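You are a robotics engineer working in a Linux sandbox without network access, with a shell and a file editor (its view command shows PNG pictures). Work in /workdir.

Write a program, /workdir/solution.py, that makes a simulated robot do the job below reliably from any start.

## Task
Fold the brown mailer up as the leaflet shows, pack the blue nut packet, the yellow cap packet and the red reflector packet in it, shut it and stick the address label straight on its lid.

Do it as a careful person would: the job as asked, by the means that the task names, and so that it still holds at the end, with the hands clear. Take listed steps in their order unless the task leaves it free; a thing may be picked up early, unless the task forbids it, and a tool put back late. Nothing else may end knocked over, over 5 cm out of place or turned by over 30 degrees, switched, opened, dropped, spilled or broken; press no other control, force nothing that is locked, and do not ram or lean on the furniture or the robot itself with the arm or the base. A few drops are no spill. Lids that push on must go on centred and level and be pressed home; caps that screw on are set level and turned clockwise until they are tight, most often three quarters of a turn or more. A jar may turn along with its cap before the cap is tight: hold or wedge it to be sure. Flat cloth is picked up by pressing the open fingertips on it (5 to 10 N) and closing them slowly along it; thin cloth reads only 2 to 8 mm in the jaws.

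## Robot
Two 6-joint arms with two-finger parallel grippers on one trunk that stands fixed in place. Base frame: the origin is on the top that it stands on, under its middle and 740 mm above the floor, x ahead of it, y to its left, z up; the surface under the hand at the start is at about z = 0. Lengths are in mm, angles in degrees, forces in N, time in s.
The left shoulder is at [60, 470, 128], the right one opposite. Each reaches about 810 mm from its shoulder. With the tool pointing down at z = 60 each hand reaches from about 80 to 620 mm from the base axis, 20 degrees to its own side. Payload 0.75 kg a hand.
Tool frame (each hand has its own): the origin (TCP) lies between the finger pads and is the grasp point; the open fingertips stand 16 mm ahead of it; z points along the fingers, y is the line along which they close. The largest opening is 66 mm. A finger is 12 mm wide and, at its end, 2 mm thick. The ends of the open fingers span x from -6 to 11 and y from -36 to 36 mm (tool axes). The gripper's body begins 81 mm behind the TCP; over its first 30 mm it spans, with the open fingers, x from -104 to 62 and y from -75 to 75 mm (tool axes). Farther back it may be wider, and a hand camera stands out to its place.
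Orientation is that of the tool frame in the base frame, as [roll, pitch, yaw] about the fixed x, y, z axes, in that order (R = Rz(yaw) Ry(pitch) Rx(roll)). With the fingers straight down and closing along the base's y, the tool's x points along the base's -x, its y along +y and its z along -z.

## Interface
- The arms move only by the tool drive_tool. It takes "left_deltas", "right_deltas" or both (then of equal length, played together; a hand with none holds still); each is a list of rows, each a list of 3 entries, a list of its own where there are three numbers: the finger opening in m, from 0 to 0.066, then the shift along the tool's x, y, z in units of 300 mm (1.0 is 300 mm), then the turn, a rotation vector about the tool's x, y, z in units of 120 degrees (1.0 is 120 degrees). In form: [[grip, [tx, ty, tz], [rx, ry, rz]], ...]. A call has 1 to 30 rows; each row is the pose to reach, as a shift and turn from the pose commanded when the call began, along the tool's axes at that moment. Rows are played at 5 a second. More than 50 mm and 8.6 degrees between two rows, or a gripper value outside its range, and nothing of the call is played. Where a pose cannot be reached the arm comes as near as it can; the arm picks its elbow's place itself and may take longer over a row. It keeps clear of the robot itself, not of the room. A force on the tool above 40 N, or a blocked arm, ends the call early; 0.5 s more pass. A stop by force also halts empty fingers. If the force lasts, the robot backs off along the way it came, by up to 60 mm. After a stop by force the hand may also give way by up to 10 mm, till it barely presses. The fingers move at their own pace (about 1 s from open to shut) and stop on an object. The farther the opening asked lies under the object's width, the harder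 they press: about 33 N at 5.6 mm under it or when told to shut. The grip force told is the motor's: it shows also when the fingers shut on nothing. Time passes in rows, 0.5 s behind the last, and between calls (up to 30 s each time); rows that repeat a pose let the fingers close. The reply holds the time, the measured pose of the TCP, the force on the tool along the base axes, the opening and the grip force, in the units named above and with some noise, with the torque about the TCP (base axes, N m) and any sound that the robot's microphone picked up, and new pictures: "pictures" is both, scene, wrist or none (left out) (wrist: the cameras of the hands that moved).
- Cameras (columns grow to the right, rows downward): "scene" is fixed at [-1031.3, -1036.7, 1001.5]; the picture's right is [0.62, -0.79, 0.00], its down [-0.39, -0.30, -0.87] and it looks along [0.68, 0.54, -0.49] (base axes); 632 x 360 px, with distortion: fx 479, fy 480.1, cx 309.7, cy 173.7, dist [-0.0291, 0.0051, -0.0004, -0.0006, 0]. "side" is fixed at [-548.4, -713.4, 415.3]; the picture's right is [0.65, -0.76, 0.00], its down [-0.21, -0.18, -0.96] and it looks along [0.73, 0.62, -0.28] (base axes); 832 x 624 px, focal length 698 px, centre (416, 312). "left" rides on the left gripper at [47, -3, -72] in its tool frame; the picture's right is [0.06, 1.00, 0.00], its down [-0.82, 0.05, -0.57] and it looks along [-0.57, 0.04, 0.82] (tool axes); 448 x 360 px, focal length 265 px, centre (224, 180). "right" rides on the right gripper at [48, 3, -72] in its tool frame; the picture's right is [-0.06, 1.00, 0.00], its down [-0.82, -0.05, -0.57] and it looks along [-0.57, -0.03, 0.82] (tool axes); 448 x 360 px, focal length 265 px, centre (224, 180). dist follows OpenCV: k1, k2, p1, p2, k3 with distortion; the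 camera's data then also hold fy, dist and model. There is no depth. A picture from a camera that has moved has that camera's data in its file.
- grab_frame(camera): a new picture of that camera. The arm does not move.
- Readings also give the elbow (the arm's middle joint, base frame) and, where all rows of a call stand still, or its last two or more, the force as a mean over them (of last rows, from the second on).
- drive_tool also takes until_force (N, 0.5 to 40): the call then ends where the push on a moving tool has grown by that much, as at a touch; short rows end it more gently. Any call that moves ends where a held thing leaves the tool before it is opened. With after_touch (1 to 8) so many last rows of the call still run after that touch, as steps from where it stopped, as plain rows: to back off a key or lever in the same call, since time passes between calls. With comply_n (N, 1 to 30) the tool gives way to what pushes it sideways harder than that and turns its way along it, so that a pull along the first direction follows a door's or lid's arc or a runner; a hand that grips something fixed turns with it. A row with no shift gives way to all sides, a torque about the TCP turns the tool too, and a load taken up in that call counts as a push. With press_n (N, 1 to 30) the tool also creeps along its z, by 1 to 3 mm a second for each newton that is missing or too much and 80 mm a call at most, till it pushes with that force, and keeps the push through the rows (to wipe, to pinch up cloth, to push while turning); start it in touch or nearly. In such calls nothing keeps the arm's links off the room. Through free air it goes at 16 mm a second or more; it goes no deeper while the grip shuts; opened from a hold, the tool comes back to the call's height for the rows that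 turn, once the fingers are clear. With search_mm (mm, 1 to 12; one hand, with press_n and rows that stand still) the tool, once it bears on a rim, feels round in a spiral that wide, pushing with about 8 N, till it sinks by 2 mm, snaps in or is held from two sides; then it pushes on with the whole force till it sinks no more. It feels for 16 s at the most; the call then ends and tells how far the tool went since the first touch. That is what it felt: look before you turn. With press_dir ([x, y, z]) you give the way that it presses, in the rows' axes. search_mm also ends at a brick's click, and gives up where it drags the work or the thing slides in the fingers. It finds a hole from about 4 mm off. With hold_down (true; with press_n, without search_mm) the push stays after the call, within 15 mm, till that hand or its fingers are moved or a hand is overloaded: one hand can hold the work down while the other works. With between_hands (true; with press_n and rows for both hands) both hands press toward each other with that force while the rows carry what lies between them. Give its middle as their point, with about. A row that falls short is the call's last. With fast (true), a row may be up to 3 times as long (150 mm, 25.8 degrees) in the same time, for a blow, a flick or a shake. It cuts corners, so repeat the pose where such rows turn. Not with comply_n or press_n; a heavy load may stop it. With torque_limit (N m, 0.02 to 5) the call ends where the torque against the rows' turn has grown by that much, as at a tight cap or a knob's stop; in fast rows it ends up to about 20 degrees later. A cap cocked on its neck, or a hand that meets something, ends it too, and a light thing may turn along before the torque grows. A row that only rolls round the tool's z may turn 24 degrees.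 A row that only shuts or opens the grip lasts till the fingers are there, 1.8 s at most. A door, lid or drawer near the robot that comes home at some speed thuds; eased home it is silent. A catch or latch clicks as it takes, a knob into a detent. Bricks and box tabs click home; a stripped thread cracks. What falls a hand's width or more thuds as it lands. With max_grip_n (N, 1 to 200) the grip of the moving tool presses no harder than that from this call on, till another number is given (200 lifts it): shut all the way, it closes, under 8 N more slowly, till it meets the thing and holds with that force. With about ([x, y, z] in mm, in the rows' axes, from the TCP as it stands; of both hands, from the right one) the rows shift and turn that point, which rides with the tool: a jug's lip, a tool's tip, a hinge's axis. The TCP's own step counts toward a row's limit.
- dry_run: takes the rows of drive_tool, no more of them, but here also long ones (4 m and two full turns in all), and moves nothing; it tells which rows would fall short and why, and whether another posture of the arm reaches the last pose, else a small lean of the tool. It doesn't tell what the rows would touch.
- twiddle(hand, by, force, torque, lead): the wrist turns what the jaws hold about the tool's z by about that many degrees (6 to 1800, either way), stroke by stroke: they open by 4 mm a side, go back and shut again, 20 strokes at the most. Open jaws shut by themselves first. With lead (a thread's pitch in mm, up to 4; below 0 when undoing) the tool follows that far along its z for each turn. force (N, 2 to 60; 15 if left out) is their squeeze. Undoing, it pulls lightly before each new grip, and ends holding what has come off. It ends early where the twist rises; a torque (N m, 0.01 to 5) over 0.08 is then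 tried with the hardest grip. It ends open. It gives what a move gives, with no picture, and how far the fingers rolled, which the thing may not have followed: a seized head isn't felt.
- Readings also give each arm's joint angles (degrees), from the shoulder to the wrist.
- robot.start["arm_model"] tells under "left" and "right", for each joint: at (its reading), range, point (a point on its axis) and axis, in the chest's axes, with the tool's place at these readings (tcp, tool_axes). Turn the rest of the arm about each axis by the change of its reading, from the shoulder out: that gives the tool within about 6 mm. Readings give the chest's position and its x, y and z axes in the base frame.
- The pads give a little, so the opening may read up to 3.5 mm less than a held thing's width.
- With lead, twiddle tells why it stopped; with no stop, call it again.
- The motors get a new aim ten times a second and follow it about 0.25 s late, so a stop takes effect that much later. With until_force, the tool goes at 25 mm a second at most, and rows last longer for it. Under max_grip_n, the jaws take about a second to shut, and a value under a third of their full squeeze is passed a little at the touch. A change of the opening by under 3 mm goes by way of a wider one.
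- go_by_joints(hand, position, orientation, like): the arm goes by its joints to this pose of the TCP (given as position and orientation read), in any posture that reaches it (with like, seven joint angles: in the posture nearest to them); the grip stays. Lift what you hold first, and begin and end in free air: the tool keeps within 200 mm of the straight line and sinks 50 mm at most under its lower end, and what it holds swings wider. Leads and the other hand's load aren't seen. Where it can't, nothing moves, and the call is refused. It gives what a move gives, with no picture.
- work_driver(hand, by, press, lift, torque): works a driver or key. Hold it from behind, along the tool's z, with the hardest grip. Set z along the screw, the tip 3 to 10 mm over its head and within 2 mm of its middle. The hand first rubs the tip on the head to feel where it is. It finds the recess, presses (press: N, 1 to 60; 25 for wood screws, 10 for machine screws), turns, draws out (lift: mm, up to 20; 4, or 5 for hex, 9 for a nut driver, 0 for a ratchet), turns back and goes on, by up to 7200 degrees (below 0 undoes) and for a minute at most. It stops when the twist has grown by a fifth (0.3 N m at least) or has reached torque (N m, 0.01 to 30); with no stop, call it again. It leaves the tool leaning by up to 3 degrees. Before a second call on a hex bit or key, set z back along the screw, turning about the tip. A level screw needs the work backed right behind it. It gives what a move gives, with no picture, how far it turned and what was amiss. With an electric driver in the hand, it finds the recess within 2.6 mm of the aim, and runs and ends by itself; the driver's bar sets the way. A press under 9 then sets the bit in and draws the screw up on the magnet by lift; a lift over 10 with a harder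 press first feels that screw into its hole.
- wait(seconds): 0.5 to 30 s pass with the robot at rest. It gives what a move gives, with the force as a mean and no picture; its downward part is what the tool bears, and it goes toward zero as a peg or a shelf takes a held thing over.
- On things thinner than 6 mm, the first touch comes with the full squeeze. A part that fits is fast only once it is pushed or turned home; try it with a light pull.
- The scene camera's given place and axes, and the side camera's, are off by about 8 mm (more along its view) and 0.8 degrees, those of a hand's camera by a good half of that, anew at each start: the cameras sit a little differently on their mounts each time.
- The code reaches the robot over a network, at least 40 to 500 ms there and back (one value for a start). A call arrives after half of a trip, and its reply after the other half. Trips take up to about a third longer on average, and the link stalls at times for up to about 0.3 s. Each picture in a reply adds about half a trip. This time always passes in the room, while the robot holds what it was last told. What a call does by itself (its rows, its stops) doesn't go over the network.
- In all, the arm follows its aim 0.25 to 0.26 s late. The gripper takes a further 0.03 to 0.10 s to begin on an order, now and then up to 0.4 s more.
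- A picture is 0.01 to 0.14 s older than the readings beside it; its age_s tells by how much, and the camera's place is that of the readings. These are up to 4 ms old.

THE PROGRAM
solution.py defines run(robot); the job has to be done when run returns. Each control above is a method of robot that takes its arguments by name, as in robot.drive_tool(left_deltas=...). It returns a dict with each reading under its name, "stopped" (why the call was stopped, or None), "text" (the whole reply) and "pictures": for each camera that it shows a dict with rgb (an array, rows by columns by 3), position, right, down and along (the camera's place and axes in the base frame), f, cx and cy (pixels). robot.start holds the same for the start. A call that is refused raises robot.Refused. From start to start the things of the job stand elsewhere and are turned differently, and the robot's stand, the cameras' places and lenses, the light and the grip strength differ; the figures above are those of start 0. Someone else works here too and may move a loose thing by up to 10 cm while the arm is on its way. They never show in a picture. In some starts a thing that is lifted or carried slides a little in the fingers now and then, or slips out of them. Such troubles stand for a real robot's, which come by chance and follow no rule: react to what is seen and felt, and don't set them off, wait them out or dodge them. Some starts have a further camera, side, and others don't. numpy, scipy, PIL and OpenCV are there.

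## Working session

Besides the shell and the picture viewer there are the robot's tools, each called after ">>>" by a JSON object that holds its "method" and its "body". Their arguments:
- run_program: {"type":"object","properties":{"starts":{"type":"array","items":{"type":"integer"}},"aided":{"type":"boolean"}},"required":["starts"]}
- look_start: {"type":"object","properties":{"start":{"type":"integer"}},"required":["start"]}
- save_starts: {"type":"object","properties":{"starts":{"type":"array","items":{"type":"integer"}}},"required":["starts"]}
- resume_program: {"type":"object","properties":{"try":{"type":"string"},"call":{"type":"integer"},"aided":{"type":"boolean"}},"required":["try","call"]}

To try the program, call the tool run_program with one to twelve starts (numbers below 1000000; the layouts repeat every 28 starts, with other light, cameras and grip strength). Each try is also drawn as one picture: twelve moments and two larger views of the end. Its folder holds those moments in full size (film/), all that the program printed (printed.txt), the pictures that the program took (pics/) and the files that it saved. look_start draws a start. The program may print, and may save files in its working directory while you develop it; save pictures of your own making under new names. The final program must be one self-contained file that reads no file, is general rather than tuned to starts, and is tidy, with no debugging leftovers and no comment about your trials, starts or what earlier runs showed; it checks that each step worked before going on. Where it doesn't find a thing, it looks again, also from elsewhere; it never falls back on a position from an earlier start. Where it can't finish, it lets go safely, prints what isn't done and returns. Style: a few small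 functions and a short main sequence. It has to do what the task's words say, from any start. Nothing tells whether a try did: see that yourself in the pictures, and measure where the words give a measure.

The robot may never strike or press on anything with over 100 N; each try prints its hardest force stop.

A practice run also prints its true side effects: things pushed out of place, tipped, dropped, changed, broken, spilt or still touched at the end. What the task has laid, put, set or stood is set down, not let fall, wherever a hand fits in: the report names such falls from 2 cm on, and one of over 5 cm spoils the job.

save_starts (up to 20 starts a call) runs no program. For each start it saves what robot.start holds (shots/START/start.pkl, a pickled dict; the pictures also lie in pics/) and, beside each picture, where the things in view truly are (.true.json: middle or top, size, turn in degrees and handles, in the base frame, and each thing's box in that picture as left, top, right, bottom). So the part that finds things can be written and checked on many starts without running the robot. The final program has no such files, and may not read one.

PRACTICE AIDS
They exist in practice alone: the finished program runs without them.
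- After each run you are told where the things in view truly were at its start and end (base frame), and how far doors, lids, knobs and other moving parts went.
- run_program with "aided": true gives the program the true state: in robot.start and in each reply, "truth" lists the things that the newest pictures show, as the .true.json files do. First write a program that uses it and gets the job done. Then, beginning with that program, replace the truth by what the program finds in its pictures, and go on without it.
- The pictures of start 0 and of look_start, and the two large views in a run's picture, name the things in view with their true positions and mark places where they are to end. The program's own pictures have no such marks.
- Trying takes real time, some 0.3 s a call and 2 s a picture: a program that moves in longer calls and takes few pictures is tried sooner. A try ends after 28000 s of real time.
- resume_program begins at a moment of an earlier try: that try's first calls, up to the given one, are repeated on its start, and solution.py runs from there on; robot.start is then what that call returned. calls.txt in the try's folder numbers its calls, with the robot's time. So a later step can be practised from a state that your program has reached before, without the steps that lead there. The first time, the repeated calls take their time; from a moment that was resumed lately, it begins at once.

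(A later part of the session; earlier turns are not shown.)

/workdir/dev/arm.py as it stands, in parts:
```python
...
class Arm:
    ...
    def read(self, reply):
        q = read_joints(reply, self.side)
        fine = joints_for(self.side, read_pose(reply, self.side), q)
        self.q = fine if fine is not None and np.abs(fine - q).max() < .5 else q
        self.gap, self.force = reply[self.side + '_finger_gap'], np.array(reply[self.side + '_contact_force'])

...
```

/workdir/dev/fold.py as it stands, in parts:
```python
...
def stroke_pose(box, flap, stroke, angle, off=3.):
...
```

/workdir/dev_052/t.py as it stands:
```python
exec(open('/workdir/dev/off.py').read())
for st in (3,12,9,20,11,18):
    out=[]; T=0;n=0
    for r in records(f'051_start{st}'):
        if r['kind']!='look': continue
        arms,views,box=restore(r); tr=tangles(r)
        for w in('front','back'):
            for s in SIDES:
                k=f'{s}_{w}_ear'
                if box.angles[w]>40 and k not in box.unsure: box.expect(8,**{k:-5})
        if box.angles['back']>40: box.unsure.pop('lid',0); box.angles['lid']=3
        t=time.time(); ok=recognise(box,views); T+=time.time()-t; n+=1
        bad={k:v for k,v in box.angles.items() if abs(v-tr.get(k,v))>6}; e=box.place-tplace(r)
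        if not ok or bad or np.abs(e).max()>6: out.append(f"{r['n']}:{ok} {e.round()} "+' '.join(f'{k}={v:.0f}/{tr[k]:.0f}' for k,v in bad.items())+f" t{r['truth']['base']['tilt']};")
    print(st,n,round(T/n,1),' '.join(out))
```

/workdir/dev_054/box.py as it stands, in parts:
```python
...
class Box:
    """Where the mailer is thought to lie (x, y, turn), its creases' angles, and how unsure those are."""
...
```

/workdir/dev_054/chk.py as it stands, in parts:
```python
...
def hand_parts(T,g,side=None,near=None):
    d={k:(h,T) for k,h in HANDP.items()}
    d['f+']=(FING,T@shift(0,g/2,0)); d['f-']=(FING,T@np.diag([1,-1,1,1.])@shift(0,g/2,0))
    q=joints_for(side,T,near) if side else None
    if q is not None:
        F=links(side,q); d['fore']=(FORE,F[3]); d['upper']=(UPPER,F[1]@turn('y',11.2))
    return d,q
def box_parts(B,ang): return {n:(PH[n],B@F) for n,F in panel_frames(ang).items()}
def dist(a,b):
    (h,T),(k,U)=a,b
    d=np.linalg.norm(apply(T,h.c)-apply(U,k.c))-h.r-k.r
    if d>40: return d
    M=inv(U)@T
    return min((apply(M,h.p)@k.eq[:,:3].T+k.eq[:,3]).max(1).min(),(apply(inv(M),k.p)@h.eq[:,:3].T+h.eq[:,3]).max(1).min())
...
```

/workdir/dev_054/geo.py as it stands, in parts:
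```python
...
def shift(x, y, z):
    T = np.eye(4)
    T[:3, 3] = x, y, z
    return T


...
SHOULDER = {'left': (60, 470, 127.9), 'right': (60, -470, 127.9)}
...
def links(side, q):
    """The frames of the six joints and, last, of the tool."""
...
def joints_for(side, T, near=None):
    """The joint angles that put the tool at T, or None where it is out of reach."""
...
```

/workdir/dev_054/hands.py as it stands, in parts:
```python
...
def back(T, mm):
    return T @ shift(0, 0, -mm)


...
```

```bash
cd /workdir/runs; for s in 62 66 78; do echo "#### $s"; grep -E "roll_over|close_roll|work_in|press_home|SOUND|gather|stand_up|STOP" 054_start$s/log.txt | sed -E 's/<side_wall//; s/<right_wall//; s/<left_wall//; s/box=\[[^]]*\]t[0-9.]*//; s/ t=[0-9]*//' | cut -c1-150 | awk 'NR<=34'; done
```

```text
#### 62
141 stand_up:1229<ears  L[-56 71 33] e[-2 1 -1] F[-2 1 -0] g=1.7 o0.5 t-0.8 i0.8 tab(223.8,2.5) f91.2 b62.3 
156 stand_up:1229  L[55 75 48] e[3 1 1] F[5 1 9] g=2.3 o84.3 t6.1 i5.4 tab(97.7,126.7) f83.4 b92.4 lid=0 Rwing=-6
157 stand_up:1232  L[55 74 48] e[-1 0 0] F[-6 6 17] g=2.3 o84.3 t6.1 i5.4 tab(97.7,126.7) f83.4 b92.2 
158 roll_over:1164  R[-15 -37 111] e[0 -1 1] F[-1 -6 1] g=65.9 o84.3 t40.6 i14.1 tab(54.7,105.1) f83.4 b91.3 Rfrontear=90 Rwing=-2
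159 roll_over:1165  R[-15 -59 91] e[0 1 2] F[0 4 1] g=0.0 o90.4 t43.9 i10.6 tab(43.7,99.9) f83.4 b91.3 Rbackear=90
160 roll_over:1166  R[-15 -90 80] e[0 2 1] F[1 4 2] g=65.9 o90.4 t47.1 i9.7 tab(42.1,97.6) f83.4 b91.3 
161 roll_over:1167  R[-15 -79 64] e[0 1 1] F[0 3 2] g=52.1 o90.3 t58.9 i11.8 tab(35.1,83.5) f83.4 b91.3 
162 close_roll:1185  R[-14 -77 54] e[1 0 2] F[-1 -6 2] g=52.1 o90.4 t74.9 i13.9 tab(31.0,63.0) f83.4 b91.3 
163 close_roll:1185  R[-14 -78 49] e[1 1 4] F[0 -5 2] g=44.8 o90.4 t84.2 i18.9 tab(32.5,47.1) f83.4 b91.3 
164 close_roll:1185  R[-14 -82 44] e[1 1 5] F[-1 -8 4] g=36.7 o90.4 t90.7 i29.1 tab(38.9,30.1) f83.4 b91.3 
STOP 165 stopped in row 4 (right hand): the held thing left the tool; the commanded pose is now the measured one
165 close_roll:1185  R[-14 -91 38] e[0 0 0] F[2 7 4] g=20.5 o90.1 t91.9 i64.2 tab(66.9,5.3) f83.4 b91.3 
166 close_roll:1186  R[-14 -90 43] e[1 0 9] F[-2 -8 0] g=16.3 o89.9 t88.4 i74.4 tab(73.5,3.3) f83.4 b91.3 
167 work_in:1197  R[-15 -94 41] e[2 -2 6] F[1 2 0] g=12.0 o89.6 t73.8 i97.4 tab(82.4,3.1) f83.4 b91.3 
168 work_in:1197  R[-14 -94 40] e[0 -2 4] F[2 9 -0] g=10.8 o89.9 t65.7 i111.7 tab(89.2,3.2) f83.4 b91.5 
169 work_in:1197  R[-15 -94 43] e[0 -2 7] F[0 -5 0] g=8.9 o90.0 t68.9 i111.1 tab(91.7,2.8) f83.4 b91.4 
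170 work_in:1197  R[-14 -95 43] e[1 -1 8] F[-1 -7 -0] g=8.6 o90.0 t69.0 i111.0 tab(91.7,2.8) f83.4 b91.4 
175 stand_up:1229  L[-56 69 39] e[-1 -1 5] F[-1 -1 4] g=1.7 o90.1 t68.3 i111.7 tab(91.8,2.9) f91.3 b91.4 
176 work_in:1197  R[-16 -95 40] e[-2 1 5] F[1 10 1] g=8.7 o90.1 t66.5 i113.4 tab(91.7,3.1) f91.4 b91.4 
177 work_in:1197  R[-14 -95 43] e[1 1 8] F[-1 -8 0] g=8.7 o90.1 t68.0 i112.0 tab(91.8,2.9) f91.4 b91.4 
178 press_home:1210  R[-14 -96 39] e[0 1 4] F[0 -1 12] g=8.9 o90.1 t68.2 i111.8 tab(91.8,2.9) f91.4 b91.4 
179 press_home:1211  R[-14 -96 41] e[0 1 6] F[-1 -5 -4] g=9.3 o90.1 t67.9 i112.0 tab(91.7,2.9) f91.4 b91.4 
180 press_home:1212  R[-13 -94 118] e[1 -1 10] F[1 6 0] g=24.5 o84.4 t55.6 i67.4 tab(45.3,36.9) f91.6 b91.4 Rbackear=88
181 press_home:1214  R[-14 -95 90] e[0 -1 13] F[-2 -6 -2] g=0.0 o84.3 t55.2 i67.2 tab(45.1,37.6) f91.6 b91.4 
182 press_home:1215  R[-14 -94 64] e[0 0 1] F[1 2 22] g=0.0 o84.3 t57.7 i64.3 tab(44.7,37.7) f91.6 b91.4 
183 press_home:1216  R[-13 -93 111] e[0 1 3] F[1 6 1] g=0.0 o51.8 t49.6 i62.2 tab(75.5,71.4) f92.0 b91.4 Rbackear=85 Rfrontear=88
194 stand_up:1229  L[56 75 48] e[1 0 -0] F[0 4 6] g=1.9 o51.8 t49.6 i62.2 tab(75.5,71.4) f83.4 b90.0 
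195 stand_up:1232  L[58 75 48] e[1 -1 -0] F[-3 3 10] g=1.9 o51.8 t49.6 i62.2 tab(75.5,71.4) f83.4 b88.7 
196 travel:802<gather  R[-14 -130 107] e[0 0 6] F[0 0 1] g=65.5 o51.3 t49.6 i62.2 tab(76.1,71.6) f83.4 b88.5 
197 gather:1175  R[-15 -111 57] e[0 -1 2] F[-1 -4 -1] g=65.5 o51.3 t49.6 i62.2 tab(76.1,71.6) f83.4 b88.5 
198 gather:1176  R[-14 -78 64] e[0 -2 0] F[-2 -9 1] g=52.2 o90.4 t49.6 i62.2 tab(36.8,42.1) f83.4 b88.5 Rbackear=90 Rfrontear=90
199 close_roll:1185  R[-13 -76 54] e[1 -2 3] F[-2 -7 1] g=51.9 o90.4 t49.6 i62.2 tab(36.8,42.1) f83.4 b88.5 
200 close_roll:1185  R[-14 -78 47] e[1 -1 3] F[-1 -7 2] g=44.5 o90.4 t49.6 i62.2 tab(36.8,42.1) f83.4 b88.5 
201 close_roll:1185  R[-12 -82 42] e[1 -2 4] F[0 -7 2] g=35.7 o90.4 t56.5 i71.7 tab(45.0,26.7) f83.4 b88.5 
#### 66
168 stand_up:1229<ears  L[-57 76 34] e[0 -1 -0] F[-1 0 2] g=2.0 o0.1 t-1.0 i0.9 tab(223.8,1.5) f91.1 b63.1 
183 stand_up:1229  L[52 79 49] e[3 0 1] F[4 -1 8] g=2.3 o84.4 t6.3 i5.5 tab(97.2,126.7) f81.2 b92.4 lid=0 Rwing=-6
184 stand_up:1232  L[53 79 49] e[0 0 1] F[-5 5 16] g=2.2 o84.4 t6.3 i5.5 tab(97.2,126.7) f81.2 b91.8 Rwing=-3
185 roll_over:1164  R[-14 -32 113] e[1 0 2] F[-1 -6 2] g=66.1 o84.4 t40.8 i12.4 tab(55.5,106.2) f81.2 b91.1 lid=2
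186 roll_over:1165  R[-14 -56 92] e[0 1 2] F[1 4 2] g=0.0 o90.3 t43.6 i10.2 tab(44.4,100.6) f81.2 b91.1 Rbackear=90 Rfrontear=90
187 roll_over:1166  R[-14 -88 79] e[0 1 0] F[1 5 3] g=66.1 o90.4 t46.6 i9.4 tab(42.6,98.3) f81.2 b91.1 
188 roll_over:1167  R[-14 -75 63] e[0 1 -0] F[0 2 1] g=52.2 o90.4 t58.3 i12.7 tab(34.9,83.1) f81.2 b91.2 
189 close_roll:1185  R[-14 -73 55] e[1 1 4] F[-1 -6 4] g=52.2 o90.4 t66.4 i21.6 tab(31.4,64.8) f81.2 b91.2 
190 close_roll:1185  R[-13 -75 50] e[1 1 5] F[-1 -7 5] g=44.8 o90.4 t76.2 i25.1 tab(32.2,49.9) f81.2 b91.3 
191 close_roll:1185  R[-14 -79 43] e[1 1 4] F[-1 -6 3] g=36.2 o90.4 t87.4 i34.2 tab(39.9,28.9) f81.2 b91.3 
STOP 192 stopped in row 4 (right hand): the held thing left the tool; the commanded pose is now the measured one
192 close_roll:1185  R[-13 -88 36] e[0 0 0] F[2 9 3] g=20.5 o90.2 t90.6 i66.7 tab(68.1,4.9) f81.2 b91.3 
193 close_roll:1186  R[-13 -87 44] e[1 0 9] F[-2 -7 -2] g=15.5 o89.8 t84.3 i80.5 tab(75.6,3.2) f81.2 b91.3 
194 work_in:1197  R[-14 -90 41] e[2 -2 6] F[3 5 -1] g=10.3 o89.6 t70.2 i105.0 tab(86.7,3.0) f81.2 b91.4 
195 work_in:1197  R[-13 -92 39] e[1 -1 3] F[2 10 -2] g=11.0 o89.9 t65.6 i112.2 tab(89.6,3.2) f81.2 b91.4 
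196 work_in:1197  R[-14 -91 43] e[1 -2 7] F[-1 -4 -3] g=9.2 o90.0 t68.6 i111.4 tab(91.8,2.8) f81.2 b91.4 Rwing=-1
197 work_in:1197  R[-15 -91 44] e[2 0 9] F[-2 -8 -0] g=8.5 o90.0 t68.7 i111.3 tab(91.8,2.8) f81.2 b91.4 
202 stand_up:1229  L[-59 72 38] e[1 -1 4] F[-2 2 7] g=2.2 o90.1 t68.4 i111.6 tab(91.8,2.9) f91.3 b91.4 
203 work_in:1197  R[-14 -91 40] e[-1 1 4] F[2 11 -1] g=8.8 o90.1 t66.3 i113.5 tab(91.7,3.1) f91.3 b91.4 
204 work_in:1197  R[-14 -91 45] e[2 0 10] F[0 -7 -2] g=8.5 o90.1 t67.9 i112.0 tab(91.7,2.9) f91.4 b91.4 
205 press_home:1210  R[-14 -92 38] e[0 0 4] F[2 7 16] g=9.2 o90.1 t68.1 i111.9 tab(91.8,2.9) f91.4 b91.4 
206 press_home:1211  R[-13 -92 40] e[0 0 6] F[0 -3 -4] g=9.2 o90.1 t67.9 i112.1 tab(91.8,2.9) f91.4 b91.4 
207 press_home:1212  R[-15 -91 119] e[1 -1 11] F[2 7 1] g=23.6 o51.9 t47.0 i65.1 tab(75.6,71.1) f91.7 b91.4 Rbackear=86 Rfrontear=88
208 press_home:1214  R[-17 -91 91] e[0 0 13] F[-2 -5 -1] g=0.0 o51.8 t47.0 i65.1 tab(75.7,71.2) f91.7 b91.4 
209 press_home:1215  R[-17 -93 66] e[0 -1 3] F[0 0 20] g=0.0 o50.2 t47.7 i66.1 tab(77.1,70.0) f91.7 b91.4 Rbackear=83
210 press_home:1216  R[-15 -93 112] e[2 -1 4] F[3 6 0] g=0.0 o50.2 t47.6 i66.1 tab(77.1,70.1) f91.8 b91.4 
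221 stand_up:1229  L[56 77 48] e[-1 -1 0] F[3 -2 2] g=2.0 o50.2 t47.6 i66.0 tab(77.1,70.2) f81.2 b89.0 
222 stand_up:1232  L[56 79 48] e[-1 -1 0] F[-2 0 8] g=2.0 o50.2 t47.6 i66.0 tab(77.1,70.2) f81.2 b88.0 
223 travel:802<gather  R[-13 -129 106] e[-1 -1 5] F[1 0 2] g=66.1 o50.1 t47.6 i65.9 tab(77.3,70.4) f81.2 b87.8 
224 gather:1175  R[-11 -109 58] e[0 0 3] F[-1 -4 -0] g=66.1 o50.1 t47.6 i65.9 tab(77.3,70.4) f81.2 b87.6 Rbackear=86
225 gather:1176  R[-12 -74 65] e[0 0 2] F[-1 -8 2] g=52.6 o90.4 t47.6 i65.9 tab(37.7,40.6) f81.2 b87.5 Rbackear=90 Rfrontear=90
226 close_roll:1185  R[-9 -72 55] e[2 0 3] F[-1 -5 0] g=52.2 o90.1 t47.6 i65.9 tab(37.9,40.9) f81.2 b87.4 
227 close_roll:1185  R[-9 -76 47] e[2 0 2] F[-1 -7 -1] g=44.6 o89.3 t47.6 i65.9 tab(38.4,41.8) f81.2 b87.4 
228 close_roll:1185  R[-9 -79 42] e[2 0 3] F[-1 -7 1] g=34.7 o89.9 t53.8 i75.1 tab(45.9,26.8) f81.2 b87.4 
#### 78
STOP 60 stopped in row 7 (left hand): the held thing left the tool; the commanded pose is now the measured one
137 stand_up:1229<ears  L[-45 69 35] e[-1 -2 0] F[-1 5 9] g=1.7 o0.2 t-0.8 i0.8 tab(223.8,1.8) f90.8 b62.8 
152 stand_up:1229  L[65 73 46] e[3 2 -1] F[4 0 6] g=2.5 o84.2 t5.7 i5.0 tab(98.8,126.8) f84.6 b92.4 lid=0 Rwing=-6
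153 stand_up:1232  L[65 73 46] e[-1 2 -1] F[-3 4 11] g=2.3 o84.2 t5.7 i5.2 tab(98.6,126.8) f84.6 b92.4 
154 roll_over:1164  R[-3 -39 113] e[0 0 3] F[-1 -6 1] g=65.9 o84.2 t28.9 i25.2 tab(56.5,106.3) f84.6 b91.7 lid=-2 Rwing=-4
155 roll_over:1165  R[-3 -63 91] e[0 1 1] F[0 5 3] g=0.0 o90.4 t31.2 i24.7 tab(44.1,99.6) f84.6 b91.6 Rbackear=90 Rfrontear=90
156 roll_over:1166  R[-4 -95 78] e[-1 0 -1] F[2 4 2] g=65.9 o90.4 t33.0 i25.0 tab(42.7,97.6) f84.6 b91.6 
157 roll_over:1167  R[-4 -82 64] e[0 0 0] F[1 3 2] g=52.6 o90.3 t39.8 i32.3 tab(36.1,83.8) f84.6 b91.5 
158 close_roll:1185  R[-3 -78 55] e[0 2 3] F[0 -6 4] g=52.4 o90.4 t54.4 i36.3 tab(32.0,63.2) f84.6 b91.5 
159 close_roll:1185  R[-3 -81 49] e[1 2 5] F[-2 -6 4] g=44.5 o90.4 t60.9 i44.1 tab(33.8,47.8) f84.6 b91.5 
160 close_roll:1185  R[-3 -84 44] e[1 2 6] F[0 -5 4] g=36.1 o90.4 t64.7 i58.4 tab(41.4,30.1) f84.6 b91.5 
STOP 161 stopped in row 4 (right hand): the held thing left the tool; the commanded pose is now the measured one
161 close_roll:1185  R[-4 -95 35] e[0 0 0] F[2 9 2] g=20.1 o89.7 t62.9 i100.4 tab(74.8,6.1) f84.6 b91.5 
162 close_roll:1186  R[-4 -96 45] e[1 0 11] F[-2 -12 -3] g=8.2 o90.4 t60.9 i118.7 tab(91.7,3.6) f84.6 b91.5 
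163 work_in:1197  R[-4 -96 41] e[1 0 6] F[3 10 -3] g=8.7 o90.4 t59.4 i120.1 tab(91.7,3.8) f84.6 b91.5 
164 work_in:1197  R[-3 -96 46] e[2 0 12] F[-2 -6 -3] g=8.2 o90.4 t60.3 i119.2 tab(91.6,3.7) f84.6 b91.5 
169 stand_up:1229  L[-50 70 38] e[-2 0 4] F[-3 1 3] g=2.9 o90.4 t60.3 i119.2 tab(91.6,3.7) f84.7 b91.5 
170 work_in:1197  R[-3 -96 42] e[2 0 7] F[3 12 -2] g=8.9 o90.4 t59.5 i120.0 tab(91.7,3.8) f85.6 b91.5 
171 work_in:1197  R[-3 -96 47] e[4 0 12] F[-1 -8 -2] g=8.4 o90.4 t64.1 i115.7 tab(91.8,3.3) f90.1 b91.5 
172 press_home:1210  R[-3 -98 36] e[-1 -1 1] F[0 -2 7] g=8.9 o90.3 t64.6 i115.2 tab(91.7,3.2) f91.0 b91.5 
173 press_home:1211  R[-3 -98 40] e[1 -1 5] F[2 4 -2] g=8.9 o90.4 t62.0 i117.6 tab(91.7,3.5) f91.4 b91.5 
174 press_home:1212  R[-7 -97 123] e[0 -1 15] F[1 5 1] g=23.6 o52.0 t35.8 i71.5 tab(78.4,75.9) f91.5 b91.5 Rbackear=86 Rfrontear=88
175 press_home:1214  R[-7 -94 93] e[0 1 16] F[-1 -5 -1] g=0.0 o51.9 t35.8 i71.5 tab(78.5,76.0) f91.5 b91.5 
176 press_home:1214  R[-7 -97 79] e[-1 -1 2] F[0 -6 -2] g=0.0 o51.8 t35.8 i71.5 tab(78.6,76.0) f91.5 b91.5 
177 press_home:1215  R[-9 -98 66] e[-2 0 3] F[-1 -1 23] g=0.0 o51.5 t37.0 i77.8 tab(76.5,68.6) f92.4 b91.5 Rbackear=89
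178 press_home:1216  R[-5 -100 105] e[2 -2 -3] F[1 6 1] g=0.0 o51.9 t35.8 i71.5 tab(78.5,76.0) f92.4 b91.5 Rbackear=87
189 stand_up:1229  L[66 70 48] e[-3 -2 0] F[2 -2 3] g=1.9 o51.7 t35.8 i71.4 tab(78.8,76.1) f84.6 b91.3 
190 stand_up:1232  L[66 70 48] e[-1 -2 0] F[3 -2 3] g=1.9 o51.7 t35.8 i71.4 tab(78.8,76.1) f84.5 b91.1 
191 travel:802<gather  R[-5 -133 101] e[-3 1 0] F[0 1 2] g=65.5 o51.6 t35.7 i71.4 tab(79.0,76.3) f84.5 b91.1 
192 gather:1175  R[2 -113 58] e[1 1 3] F[-1 -4 -0] g=65.5 o55.5 t35.8 i71.9 tab(73.7,74.2) f84.5 b91.1 
193 gather:1176  R[2 -80 65] e[1 -1 1] F[-3 -9 3] g=52.2 o90.4 t35.7 i71.4 tab(36.3,47.8) f84.5 b91.0 Rbackear=90 Rfrontear=90
194 close_roll:1185  R[3 -78 55] e[1 0 3] F[-2 -7 2] g=52.1 o90.4 t35.6 i71.4 tab(36.3,47.9) f84.5 b90.9 
195 close_roll:1185  R[3 -80 48] e[2 0 4] F[-1 -6 2] g=44.5 o90.4 t36.5 i73.7 tab(37.3,44.7) f84.5 b90.8 
196 close_roll:1185  R[3 -84 44] e[2 1 5] F[-2 -9 3] g=36.3 o90.4 t41.8 i83.7 tab(44.4,30.2) f84.5 b90.7 
```

```bash
cd /workdir; cat dev/t.py dev/chk.py | cut -c1-220; sed -n '/^def joints_for/,/^def /p' dev/geo.py; python3 - <<'P'
import pickle,numpy as np
S=pickle.load(open('/tmp/dp_224,54,0.pkl','rb'))
for a in S:
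    for br in (1,-1):
        s=[x for x in S[a] if x[1][4]*br>0]
        if s:
            P=np.array([x[0] for x in s]); Q=np.array([x[1] for x in s])
            print(a,br,len(s),'lo',P[:,0].min(),P[:,0].max(),'li',P[:,1].min(),P[:,1].max(),'rolls',sorted(set(P[:,2].astype(int).tolist())),'q4',Q[:,3].min().round(),Q[:,3].max().round())
P
```

```text
import sys; sys.path.insert(0,'/workdir/dev')
src=open('/workdir/solution.py').read(); exec(src[:src.index('# ======== dev')])
np.set_printoptions(precision=0,suppress=True,linewidth=170)
def raw(side,T):
    global JOINT_LOW,JOINT_HIGH
    a,b=JOINT_LOW,JOINT_HIGH; JOINT_LOW,JOINT_HIGH=a*0-999,a*0+999; q=joints_for(side,T); JOINT_LOW,JOINT_HIGH=a,b
    return q, None if q is None else round(np.hypot(*(links(side,q)[4][:2,3]-SHOULDER[side][:2])))
import numpy as np, cv2
from scipy.spatial import ConvexHull
from itertools import product
for f in ('geo','box','see','arm'): exec(open(f'/workdir/dev/{f}.py').read())
class Hull:
    def __init__(s, pts):
        pts=np.array(pts,float); h=ConvexHull(pts); s.v=pts[h.vertices]; s.eq=np.unique(h.equations.round(4),axis=0)
        s.faces=[]
        P=[]
        for e in s.eq:
            f=s.v[np.abs(s.v@e[:3]+e[3])<.1]
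            if len(f)<3: continue
            c=f.mean(0); a=unit(f[0]-c); b=np.cross(e[:3],a); f=f[np.argsort(np.arctan2((f-c)@b,(f-c)@a))]; s.faces.append(f)
            for p,q in zip(f,np.roll(f,1,0)):
                P+=list(np.linspace(p,q,int(np.linalg.norm(p-q)/5)+2))
        s.p=np.unique(np.round(P,1),axis=0); s.c=s.v.mean(0); s.r=np.linalg.norm(s.v-s.c,axis=1).max()
def cube(x,y,z): return Hull(list(product(x,y,z)))
def cyl(r,z0,z1): return Hull([(r*np.cos(a),r*np.sin(a),z) for a in np.arange(12)*np.pi/6 for z in (z0,z1)])
FING=Hull([(x,y,16.3) for x in(-1.5,8.3) for y in(0,2)]+[(x,y,-39) for x in(-23,30) for y in(4.3,30)]+[(x,y,-81) for x in(-23,30) for y in(7,26)])
HANDP={'rail':cube((-30,30),(-73,73),(-100,-81)),'motor':cube((-28,28),(-38,38),(-215,-100)),'bracket':cube((-108,-28),(-25,25),(-133,-90)),'cam':cube((38,62),(-24,24),(-95,-65))}
FORE=cyl(27,0,300); UPPER=cyl(32,0,306)
WORLD={'foot':(cyl(50,0,45),shift(-10,0,0)),'block':(cyl(38,45,115),shift(-10,0,0)),'bar':(cyl(22,0,500),shift(-10,0,110)@turn('y',-17.5)),
 'lbase':(cyl(75,0,165),shift(60,470,0)),'lbase2':(cube((-150,160),(-95,95),(6,14)),shift(60,470,0)),'lbox':(cube((-200,-70),(-55,55),(6,65)),shift(60,470,0)),'rbase':(cyl(75,0,165),shift(60,-470,0)),
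 'leaflet':(Hull([(x,y,z) for y in(-100,400) for x,z in((400,0),(593,265),(593,0))]),np.eye(4)),
 'board':(cube((-40,360),(-320,-73),(0,12)),np.eye(4)),'feeder':(cube((185,345),(-300,-105),(0,87)),np.eye(4))}
PH={n:Hull([(x,y,z) for x,y in p[3] for z in(0,3)]) for n,p in PANELS.items()}
def hand_parts(T,g,side=None,near=None):
    d={k:(h,T) for k,h in HANDP.items()}
    d['f+']=(FING,T@shift(0,g/2,0)); d['f-']=(FING,T@np.diag([1,-1,1,1.])@shift(0,g/2,0))
    q=joints_for(side,T,near) if side else None
    if q is not None:
        F=links(side,q); d['fore']=(FORE,F[3]); d['upper']=(UPPER,F[1]@turn('y',11.2))
    return d,q
def box_parts(B,ang): return {n:(PH[n],B@F) for n,F in panel_frames(ang).items()}
def dist(a,b):
    (h,T),(k,U)=a,b
    d=np.linalg.norm(apply(T,h.c)-apply(U,k.c))-h.r-k.r
    if d>40: return d
    M=inv(U)@T
    return min((apply(M,h.p)@k.eq[:,:3].T+k.eq[:,3]).max(1).min(),(apply(inv(M),k.p)@h.eq[:,:3].T+h.eq[:,3]).max(1).min())
def near_pairs(A,Bp,lim,tag=''):
    return {f'{tag}{a}/{b}':round(d) for a in A for b in Bp if (d:=dist(A[a],Bp[b]))<lim}
def check(hands,B=None,ang={},lim=12,fl=3,near={}):
    """hands: {side:(T,gap)}"""
    out={}; P={}; Q={}
    for s,(T,g) in hands.items():
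        P[s],Q[s]=hand_parts(T,g,s,near.get(s)); t=s[0].upper()+':'
        if Q[s] is None: out[t+'UNREACH']=0
        out.update(near_pairs({k:v for k,v in P[s].items() if k!='upper'},WORLD,lim+2,t))
        for k,(h,U) in P[s].items():
            z=apply(U,h.v)[:,2].min()
            if z<(lim if k[:2] not in('f+','f-') else 0): out[t+k+'/table']=round(z)
        if B is not None:
            bp=box_parts(B,ang)
            out.update(near_pairs({k:v for k,v in P[s].items() if k not in('f+','f-')},bp,lim,t))
            out.update(near_pairs({k:P[s][k] for k in('f+','f-')},bp,fl,t))
    if len(P)==2: out.update(near_pairs(P['left'],P['right'],lim+10,'LR:'))
    if B is not None: out.update({k:v for k,v in near_pairs(box_parts(B,ang),{k:v for k,v in WORLD.items() if k!='lbase2'},5,'box:').items()})
    return out,Q
def draw(hands,B=None,ang={},az=225,el=35,centre=None,scale=1.1,size=(480,400),world=True):
    parts=[]
    for s,(T,g) in hands.items(): parts+=[(v,(90,90,200) if s=='left' else (90,170,90)) for k,v in hand_parts(T,g,s)[0].items() if k!='upper']
    if B is not None: parts+=[(v,(215,170,110)) for v in box_parts(B,ang).values()]
    if world: parts+=[(v,(170,170,170)) for k,v in WORLD.items() if k in('foot','block','lbase','leaflet','board','feeder')]
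    V=(turn('z',az+90)@turn('x',90-el))[:3,:3]; c=np.array(centre if centre is not None else B[:3,3]+(20,0,70))
    img=np.full((size[1],size[0],3),245,np.uint8); zb=np.full(img.shape[:2],-1e9); yy,xx=np.mgrid[:size[1],:size[0]]
    for (h,T),col in parts:
        for f in h.faces:
            p=(apply(T,f)-c)@V*scale*(1,-1,1)+(size[0]/2,size[1]/2,0); n=np.cross(p[1]-p[0],p[2]-p[0])
            if abs(n[2])<1e-3: continue
            m=np.zeros(zb.shape,np.uint8); pi=np.round(p[:,:2]).astype(np.int32); cv2.fillConvexPoly(m,pi,1); cv2.polylines(m,[pi],True,2)
            z=np.clip(p[0,2]-(n[0]*(xx-p[0,0])+n[1]*(yy-p[0,1]))/n[2],p[:,2].min(),p[:,2].max()); k=(m>0)&(z>zb); zb[k]=z[k]
            img[k]=np.array(col)*(.55+.45*abs(unit(n)[2])); img[k&(m==2)]=np.array(col)*.4
    return img
def sheet(ims,cols=4):
    ims=ims+[ims[0]*0]*(-len(ims)%cols)
    cv2.imwrite('/workdir/pics/m.png',np.vstack([np.hstack(ims[i:i+cols]) for i in range(0,len(ims),cols)])[...,::-1])
def place_world(T):
    f=T['label feeder']; F=planar(*f['centre'][:2],f['yaw']+90); l=T.get('mailer leaflet',dict(centre=(490,150),yaw=-90))
    WORLD['feeder']=(cube((-59,59),(-60,60),(0,87)),F); WORLD['board']=(cube((-290,70),(-85,85),(0,12)),F)
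    WORLD['leaflet']=(Hull([(x,y,z) for y in(-210,210) for x,z in((-96,0),(57,265),(96,0))]),planar(*l['centre'][:2],l['yaw']+90))
def joints_for(side, T, near=None):
    """The joint angles that put the tool at T, or None where it is out of reach."""
    w = T[:3, 3] - HAND * T[:3, 2] - SHOULDER[side]
    upper, dist = np.hypot(UPPER_ARM, ELBOW_OFFSET), np.linalg.norm(w)
    cos = (dist ** 2 - upper ** 2 - FOREARM ** 2) / (2 * upper * FOREARM)
    if abs(cos) >= 1:
        return None
    bend, slant = np.arccos(cos), np.arctan2(ELBOW_OFFSET, UPPER_ARM)
    lean = np.arctan2(np.hypot(w[0], w[1]), w[2]) - np.arctan2(FOREARM * np.sin(bend), upper + FOREARM * cos)
    q = np.degrees([np.arctan2(w[1], w[0]), lean - slant, bend + slant])
    M = (turn('z', q[0]) @ turn('y', q[1] + q[2]))[:3, :3].T @ T[:3, :3]
    a, b, c = np.degrees([np.arctan2(M[1, 2], M[0, 2]), np.arccos(np.clip(M[2, 2], -1, 1)),
                          np.arctan2(M[2, 1], -M[2, 0])])
    options = [np.r_[q, a, b, c], np.r_[q, a % 360 - 180, -b, c % 360 - 180]]
    q = options[0] if near is None else min(options, key=lambda o: np.abs(o - near).sum())
    return q if np.all(q > JOINT_LOW) and np.all(q < JOINT_HIGH) else None


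def read_joints(reply, side):
0 1 332 lo 0.1 1.3 li -0.5 1.1 rolls [-180, -165, -150, -135, -120, -105, -90, -75, -60, -45, -30, -15, 0, 15, 30, 45, 60, 75, 90, 105, 120, 135, 150, 165] q4 -130.0 132.0
0 -1 125 lo 0.3 1.3 li -0.5 1.1 rolls [-180, -165, -150, -135, -120, -105, -90, -75, -60, -45, -30, -15, 0, 15, 30, 45, 60, 75, 90, 105, 120, 165] q4 -102.0 120.0
20 1 326 lo 0.1 1.3 li -0.5 1.1 rolls [-180, -165, -150, -135, -120, -105, -90, -75, -60, -45, -30, -15, 0, 15, 30, 45, 60, 75, 90, 105, 120, 135, 150, 165] q4 -132.0 127.0
20 -1 105 lo 0.3 1.3 li -0.5 1.1 rolls [-180, -165, -150, -135, -120, -105, -90, -75, -60, -45, -30, -15, 0, 15, 30, 45, 60, 75, 90, 105, 120, 165] q4 -143.0 118.0
40 1 341 lo 0.1 1.3 li -0.5 1.1 rolls [-180, -165, -150, -135, -120, -105, -90, -75, -60, -45, -30, -15, 0, 15, 30, 45, 60, 75, 90, 105, 120, 135, 150, 165] q4 -118.0 121.0
40 -1 84 lo 0.1 1.3 li -0.5 1.1 rolls [-180, -165, -150, -135, -90, -60, -45, -30, -15, 0, 15, 30, 45, 60, 75, 90, 105, 120] q4 -129.0 118.0
60 1 294 lo 0.1 1.3 li -0.5 1.1 rolls [-180, -165, -150, -135, -120, -105, -90, -75, -60, -45, -30, -15, 0, 15, 30, 45, 60, 75, 90, 105, 120, 135, 150, 165] q4 -123.0 128.0
60 -1 75 lo 0.1 1.3 li -0.5 1.1 rolls [-180, -165, -150, -135, -120, -45, -30, -15, 0, 15, 30, 45, 60, 75, 90, 105, 120] q4 -130.0 118.0
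80 1 215 lo 0.1 1.3 li -0.5 1.1 rolls [-180, -165, -150, -135, -120, -105, -90, -75, -60, -45, -30, -15, 0, 15, 30, 45, 60, 75, 90, 105, 120, 135, 150, 165] q4 -154.0 137.0
80 -1 74 lo 0.1 1.3 li -0.1 1.1 rolls [-180, -165, -150, -135, -120, -105, -90, -75, -60, -45, -30, -15, 0, 15, 30, 45, 60, 75, 90, 105, 120] q4 -140.0 96.0
100 1 147 lo 0.1 1.3 li -0.1 1.1 rolls [-180, -165, -150, -135, -120, -105, -90, -75, -60, -45, -30, -15, 0, 15, 30, 45, 60, 75, 90, 105, 120, 135, 150, 165] q4 -156.0 152.0
100 -1 80 lo 0.1 1.3 li 0.1 0.9 rolls [-180, -165, -150, -135, -120, -105, -90, -75, -60, -45, -30, -15, 0, 15, 30, 45, 60, 75, 90, 105, 120, 135] q4 -141.0 71.0
130 1 82 lo 0.1 1.3 li 0.3 1.1 rolls [-180, -135, -90, -30, -15, 0, 15, 30, 45, 60, 75, 90, 105, 120, 135, 150, 165] q4 -128.0 129.0
130 -1 21 lo 0.3 1.3 li 0.5 0.9 rolls [-180, -165, -150, -135, -90, -30, 60, 75, 90, 105, 120] q4 -123.0 29.0
166 1 2 lo 0.1 0.1 li 0.9 0.9 rolls [90, 105] q4 57.0 57.0
```

```bash
cd /workdir; cat > /tmp/s2.py <<'P'
exec(open('/workdir/dev/t.py').read())
import chk, itertools
box=Box(); box.place[:]=224,54,0
box.angles.update(front=91,back=88,lid=3,tuck=20,right_front_ear=90,right_back_ear=90,right_outer=90,right_top=80,right_inner=100,left_front_ear=-15)
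flap='left_back_ear'
bp=chk.box_parts(box.pose,box.angles); bp={k:v for k,v in bp.items() if k in('back','lid','left_wing','front','left_front_ear','left_outer','left_inner')}
E={a:chk.box_parts(box.pose,{**box.angles,flap:a})[flap] for a in (38,46)}
def ev(T,ears=True):
    q=joints_for('left',T)
    if q is None: return -99,-99,-99,q
    own=np.hypot(*(links('left',q)[4][:2,3]-SHOULDER['left'][:2]))
    m=min((abs(q[4])-18)/2,(168-np.abs(q[[3,5]]).max())/2,(122-q[4]),(own-200)/2+4)
    P,_=chk.hand_parts(T,0,'left',q); P.pop('upper')
    c=min(chk.dist(v,w) for k,v in P.items() for w in bp.values())
    e=min(chk.dist(v,w) for k,v in P.items() for w in E.values()) if ears else 0
    return round(m),round(c),round(e),q
res=[]
for first,lo,li,ro in itertools.product((5,20),(.1,.3,.5),(.3,.5,.7,.9),(70,100,130)):
    st=[(first,lo,li,ro),(100,.2,.8,100),(168,.3,.9,100)]
    at=lambda a,o=3:stroke_pose(box,flap,st,a,o)
    r=[ev(T) for T in (back(at(first,24),50),back(at(first,24),25),at(first,24))]
    if min(x[0] for x in r)<0: continue
    r2=[ev(at(a),False) for a in (first,40,70)]
    res.append((min(min(x[:3]) for x in r),min(min(x[:2]) for x in r2),(first,lo,li,ro),[x[:3] for x in r],[x[:2] for x in r2],r[2][3]))
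for r in sorted(res,key=lambda r:-min(r[0],r[1]+3))[:14]: print(*r)
P
time python3 /tmp/s2.py
```

```text
2 4 (20, 0.5, 0.9, 70) [(2, 29, 18), (3, 19, 10), (3, 5, 3)] [(4, 15), (6, 18), (9, 13)] [-64.   0. 147. 102.  24. -10.]
1 4 (20, 0.5, 0.9, 130) [(1, 28, 18), (3, 18, 13), (3, 6, 3)] [(4, 8), (6, 13), (8, 6)] [-64.  -0. 147. 104.  23.  63.]
0 4 (5, 0.5, 0.9, 100) [(4, 17, 18), (3, 8, 8), (2, 0, 0)] [(4, 7), (6, 18), (9, 8)] [-62.   1. 145. 105.  22.  22.]
-1 5 (20, 0.1, 0.7, 130) [(13, 13, 18), (11, -1, 8), (9, -1, -1)] [(10, 5), (10, 15), (11, 7)] [-67.   3. 134.  53.  36. 116.]
-1 4 (20, 0.3, 0.7, 70) [(7, 17, 19), (5, 9, 9), (3, -1, 1)] [(4, 8), (6, 11), (9, 14)] [-63.   0. 140.  64.  24.  33.]
-1 6 (20, 0.3, 0.9, 130) [(9, 24, 17), (8, 10, 8), (6, 0, -1)] [(8, 6), (9, 10), (10, 6)] [-68.   2. 142.  81.  30.  88.]
-1 4 (20, 0.5, 0.9, 100) [(2, 26, 18), (3, 17, 8), (3, 7, -1)] [(4, 13), (6, 18), (8, 8)] [-64.   0. 147. 103.  24.  22.]
-2 4 (5, 0.5, 0.9, 70) [(4, 24, 18), (3, 13, 11), (2, -2, 5)] [(4, 10), (6, 18), (9, 12)] [-62.   1. 145. 104.  22. -10.]
-2 3 (5, 0.5, 0.9, 130) [(3, 22, 19), (2, 10, 11), (2, -2, 3)] [(3, 5), (6, 15), (9, 7)] [-61.   1. 146. 106.  22.  63.]
-2 4 (20, 0.3, 0.7, 100) [(7, 18, 18), (5, 3, 8), (3, -2, -1)] [(4, 5), (6, 15), (9, 9)] [-63.  -0. 140.  65.  24.  66.]
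-2 8 (20, 0.3, 0.9, 70) [(10, 22, 17), (8, 12, 6), (6, 4, -2)] [(8, 12), (9, 15), (10, 12)] [-68.   2. 142.  80.  31.  13.]
-1 -6 (5, 0.5, 0.3, 130) [(0, 7, 34), (1, -1, 24), (0, 2, 14)] [(-1, -6), (0, 4), (6, 12)] [ -44.   -0.  137.  -30.   17. -161.]
-3 6 (20, 0.1, 0.7, 70) [(13, 13, 15), (11, 2, 5), (9, -1, -3)] [(10, 6), (10, 12), (11, 13)] [-67.   4. 134.  53.  36.  46.]
-3 -6 (20, 0.3, 0.5, 100) [(6, 10, 20), (4, 2, 12), (1, -3, 2)] [(2, -6), (4, 8), (8, 11)] [-57.  -1. 138.  34.  21.  99.]
real	0m2.438s
user	0m2.376s
sys	0m0.125s
```

```bash
cd /workdir; cat > /tmp/dp3.py <<'P'
import pickle,numpy as np,sys
S=pickle.load(open(sys.argv[1],'rb')); A=sorted(S)
S={a:[s for s in S[a] if s[1][4]>0] for a in A}
for wq in (.02,.15):
  pen=lambda s:max(0,10-s[2])**2+max(0,-s[3])**2*.3
  best={i:(pen(s),[s]) for i,s in enumerate(S[A[0]])}
  for a0,a in zip(A,A[1:]):
    new={}; P=list(best.values()); Q=np.array([p[1][-1][1] for p in P]); C=np.array([p[0] for p in P])
    for i,s in enumerate(S[a]):
        d=np.abs(Q-s[1]); c=C+((d/(a-a0))**2).sum(1)*(a-a0)*wq+pen(s)
        k=c.argmin(); new[i]=(c[k],P[k][1]+[s])
    best=new
  c,p=min(best.values(),key=lambda v:v[0]); print(c)
  for a,s in zip(A,p): print(a,tuple(map(float,s[0])),s[1].round().astype(int).tolist(),round(s[2]),round(s[3]))
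P
python3 /tmp/dp3.py /tmp/dp_224,54,0.pkl; python3 - <<'P'
import pickle,numpy as np
S=pickle.load(open('/tmp/dp_224,54,0.pkl','rb'))
for a in (0,40,60,80,100,130):
    print(a)
    for li in (-.5,-.3,-.1,.1,.3,.5,.7,.9,1.1):
        print('%4.1f'%li,' '.join('%9s'%( (lambda s:'%d:%d'%(s[0][1][3]*np.sign(s[0][1][4])if s[0][1][4]>0 else 999,len(s)) if s else '.')([x for x in S[a] if x[0][:2]==(lo,li)])) for lo in (.1,.3,.5,.7,.9,1.1,1.3)))
P
```

```text
64.16806835909925
0 (0.7, -0.5, 15.0) [-29, 17, 118, -48, 63, 100] 11 -2
20 (0.9, -0.5, 0.0) [-27, 15, 125, -57, 60, 91] 12 0
40 (1.1, -0.5, -15.0) [-27, 14, 130, -66, 59, 82] 12 0
60 (1.3, -0.3, -30.0) [-29, 11, 138, -81, 52, 81] 12 0
80 (1.3, -0.1, -45.0) [-35, 8, 143, -93, 44, 76] 10 -1
100 (1.3, 0.1, -75.0) [-41, 6, 145, -108, 37, 64] 9 -1
130 (0.1, 0.7, 75.0) [-78, 11, 122, 47, 44, 48] 10 -3
166 (0.1, 0.9, 90.0) [-79, 16, 119, 57, 47, 57] 4 -1
130.26373179260395
0 (0.5, 1.1, 30.0) [-71, 3, 146, 102, 33, -46] 6 -2
20 (0.3, 0.9, 60.0) [-73, 2, 141, 76, 33, 2] 7 -4
40 (0.3, 0.9, 75.0) [-76, 2, 141, 74, 35, 17] 9 -4
60 (0.1, 0.9, 75.0) [-81, 7, 133, 60, 45, 31] 12 -4
80 (0.1, 0.7, 75.0) [-78, 6, 129, 49, 43, 46] 12 -5
100 (0.1, 0.7, 75.0) [-79, 8, 127, 48, 44, 46] 10 -5
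130 (0.1, 0.7, 75.0) [-78, 11, 122, 47, 44, 48] 10 -3
166 (0.1, 0.9, 90.0) [-79, 16, 119, 57, 47, 57] 4 -1
0
-0.5         .     -30:3     -39:7    -47:16    -55:18    -62:16    -68:16
-0.3         .         .     -39:2    -50:10    -60:23    -68:21    -74:19
-0.1         .         .         .     -54:8    -67:21    -76:24    -82:20
 0.1         .         .         .     -59:4    -77:14    -88:24    -94:20
 0.3         .         .         .         .    -95:17   -105:24   -108:20
 0.5         .         .         .         .         .   -128:22   -126:20
 0.7         .      62:2         .         .         .         .         .
 0.9      64:2     999:6    999:20     130:3     999:5         .         .
 1.1         .     999:6     999:9    999:15         .         .         .
40
-0.5         .         .         .     -49:1     -58:9    -65:19    -71:19
-0.3         .         .         .     -52:1     -63:9    -72:21    -78:19
-0.1         .         .         .     -56:2     -70:9    -81:24    -87:20
 0.1         .         .         .     -62:4    -81:10    -93:24   -100:21
 0.3         .         .         .         .         .   -112:24   -116:20
 0.5         .      37:4         .         .         .         .         .
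 0.7     51:17    999:22         .         .         .         .         .
 0.9     62:17     74:17    999:19    999:21         .         .         .
 1.1      68:4     81:15     96:18    999:15         .         .         .
60
-0.5         .         .         .         .     -59:1     -67:3    -73:14
-0.3         .         .         .         .     -64:3     -73:4    -80:17
-0.1         .         .         .         .     -72:4    -83:11    -90:19
 0.1         .         .         .     -62:4     -84:8    -97:20   -103:21
 0.3         .         .         .         .         .   -117:24   -120:20
 0.5      34:7     38:10         .         .         .         .         .
 0.7     50:20    999:24         .         .         .         .         .
 0.9     60:16     72:18    999:18    999:19         .         .         .
 1.1      66:9     78:16     93:16    111:14     999:9         .         .
80
-0.5         .         .         .         .         .         .     -75:4
-0.3         .         .         .         .         .         .     -82:3
-0.1         .         .         .         .         .     -85:5     -92:6
 0.1         .         .         .     -60:1     -86:5    -100:8   -106:12
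 0.3         .         .         .         .         .   -121:19   -124:20
 0.5     34:15    999:14         .         .         .   -151:19         .
 0.7     49:20     59:23      77:9         .         .         .         .
 0.9      59:9     70:16     87:17    999:17    999:15         .         .
 1.1         .      75:4      89:7    107:10    126:11         .         .
100
-0.5         .         .         .         .         .         .         .
-0.3         .         .         .         .         .         .         .
-0.1         .         .         .         .         .         .     -94:1
 0.1         .         .         .         .     -85:1    -101:3    -108:5
 0.3         .         .         .         .         .    -122:6    -127:8
 0.5     34:12    999:16         .         .         .    -155:5   -150:20
 0.7     48:20     58:20    999:19         .         .    999:15     999:5
 0.9      58:6      69:8     85:10    999:17    999:13    999:12         .
 1.1         .         .      88:1     103:4         .         .         .
130
-0.5         .         .         .         .         .         .         .
-0.3         .         .         .         .         .         .         .
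-0.1         .         .         .         .         .         .         .
 0.1         .         .         .         .         .         .         .
 0.3         .         .         .         .         .         .    -127:1
 0.5      33:6      37:4         .         .         .         .     999:2
 0.7     47:16     57:18    999:18         .         .     999:4     999:6
 0.9     57:10      68:9      82:4     105:1     129:1         .     999:1
 1.1      63:2         .         .         .         .         .         .
```

```bash
cd /workdir; python3 - <<'P'
s=open('/tmp/s2.py').read()
s=s.replace("for first,lo,li,ro in itertools.product((5,20),(.1,.3,.5),(.3,.5,.7,.9),(70,100,130)):","for up,first,lo,li,ro in itertools.product((8,14),(15,25),(.1,.2,.3,.4),(.7,.85,1.),(60,80,100)):")
s=s.replace("at=lambda a,o=3:stroke_pose(box,flap,st,a,o)","at=lambda a,o=3:shift(0,0,up*np.interp(a,(60,130),(1,0)))@stroke_pose(box,flap,st,a,o)")
s=s.replace("back(at(first,24),50),back(at(first,24),25),at(first,24)","back(at(first,20),50),back(at(first,20),25),at(first,20)").replace("(first,lo,li,ro),[x[:3]","(up,first,lo,li,ro),[x[:3]").replace("for a in (38,46)","for a in (36,46)").replace('[:14]','[:8]')
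open('/tmp/s2.py','w').write(s)
P
python3 /tmp/s2.py
```

```text
6 8 (14, 15, 0.4, 1.0, 60) [(10, 24, 24), (8, 19, 11), (6, 9, 6)] [(8, 13), (9, 21), (10, 17)] [-69.  -0. 144.  87.  31.  -6.]
5 10 (14, 15, 0.3, 1.0, 60) [(12, 22, 23), (10, 14, 10), (8, 7, 5)] [(10, 12), (10, 21), (11, 17)] [-70.   1. 141.  79.  35.   2.]
4 7 (14, 15, 0.3, 0.85, 60) [(10, 19, 26), (8, 12, 12), (6, 4, 6)] [(7, 9), (9, 18), (11, 17)] [-67.  -1. 140.  71.  30.  14.]
4 5 (14, 15, 0.4, 0.85, 60) [(7, 23, 27), (5, 16, 13), (4, 6, 7)] [(5, 12), (7, 19), (10, 18)] [-65.  -2. 143.  79.  25.   6.]
4 8 (14, 15, 0.4, 1.0, 80) [(9, 23, 24), (8, 13, 12), (6, 5, 4)] [(8, 13), (9, 19), (10, 15)] [-69.  -0. 144.  87.  31.  14.]
4 5 (14, 25, 0.3, 0.7, 60) [(9, 20, 29), (6, 13, 13), (4, 5, 5)] [(5, 9), (7, 17), (10, 17)] [-65.  -3. 139.  58.  27.  30.]
4 8 (14, 25, 0.3, 0.85, 60) [(10, 25, 27), (8, 15, 11), (6, 7, 4)] [(8, 14), (9, 19), (10, 17)] [-69.  -1. 141.  70.  31.  13.]
4 5 (14, 25, 0.4, 0.85, 60) [(8, 26, 27), (6, 20, 12), (4, 10, 5)] [(5, 14), (7, 19), (10, 18)] [-67.  -3. 144.  78.  26.   5.]
```

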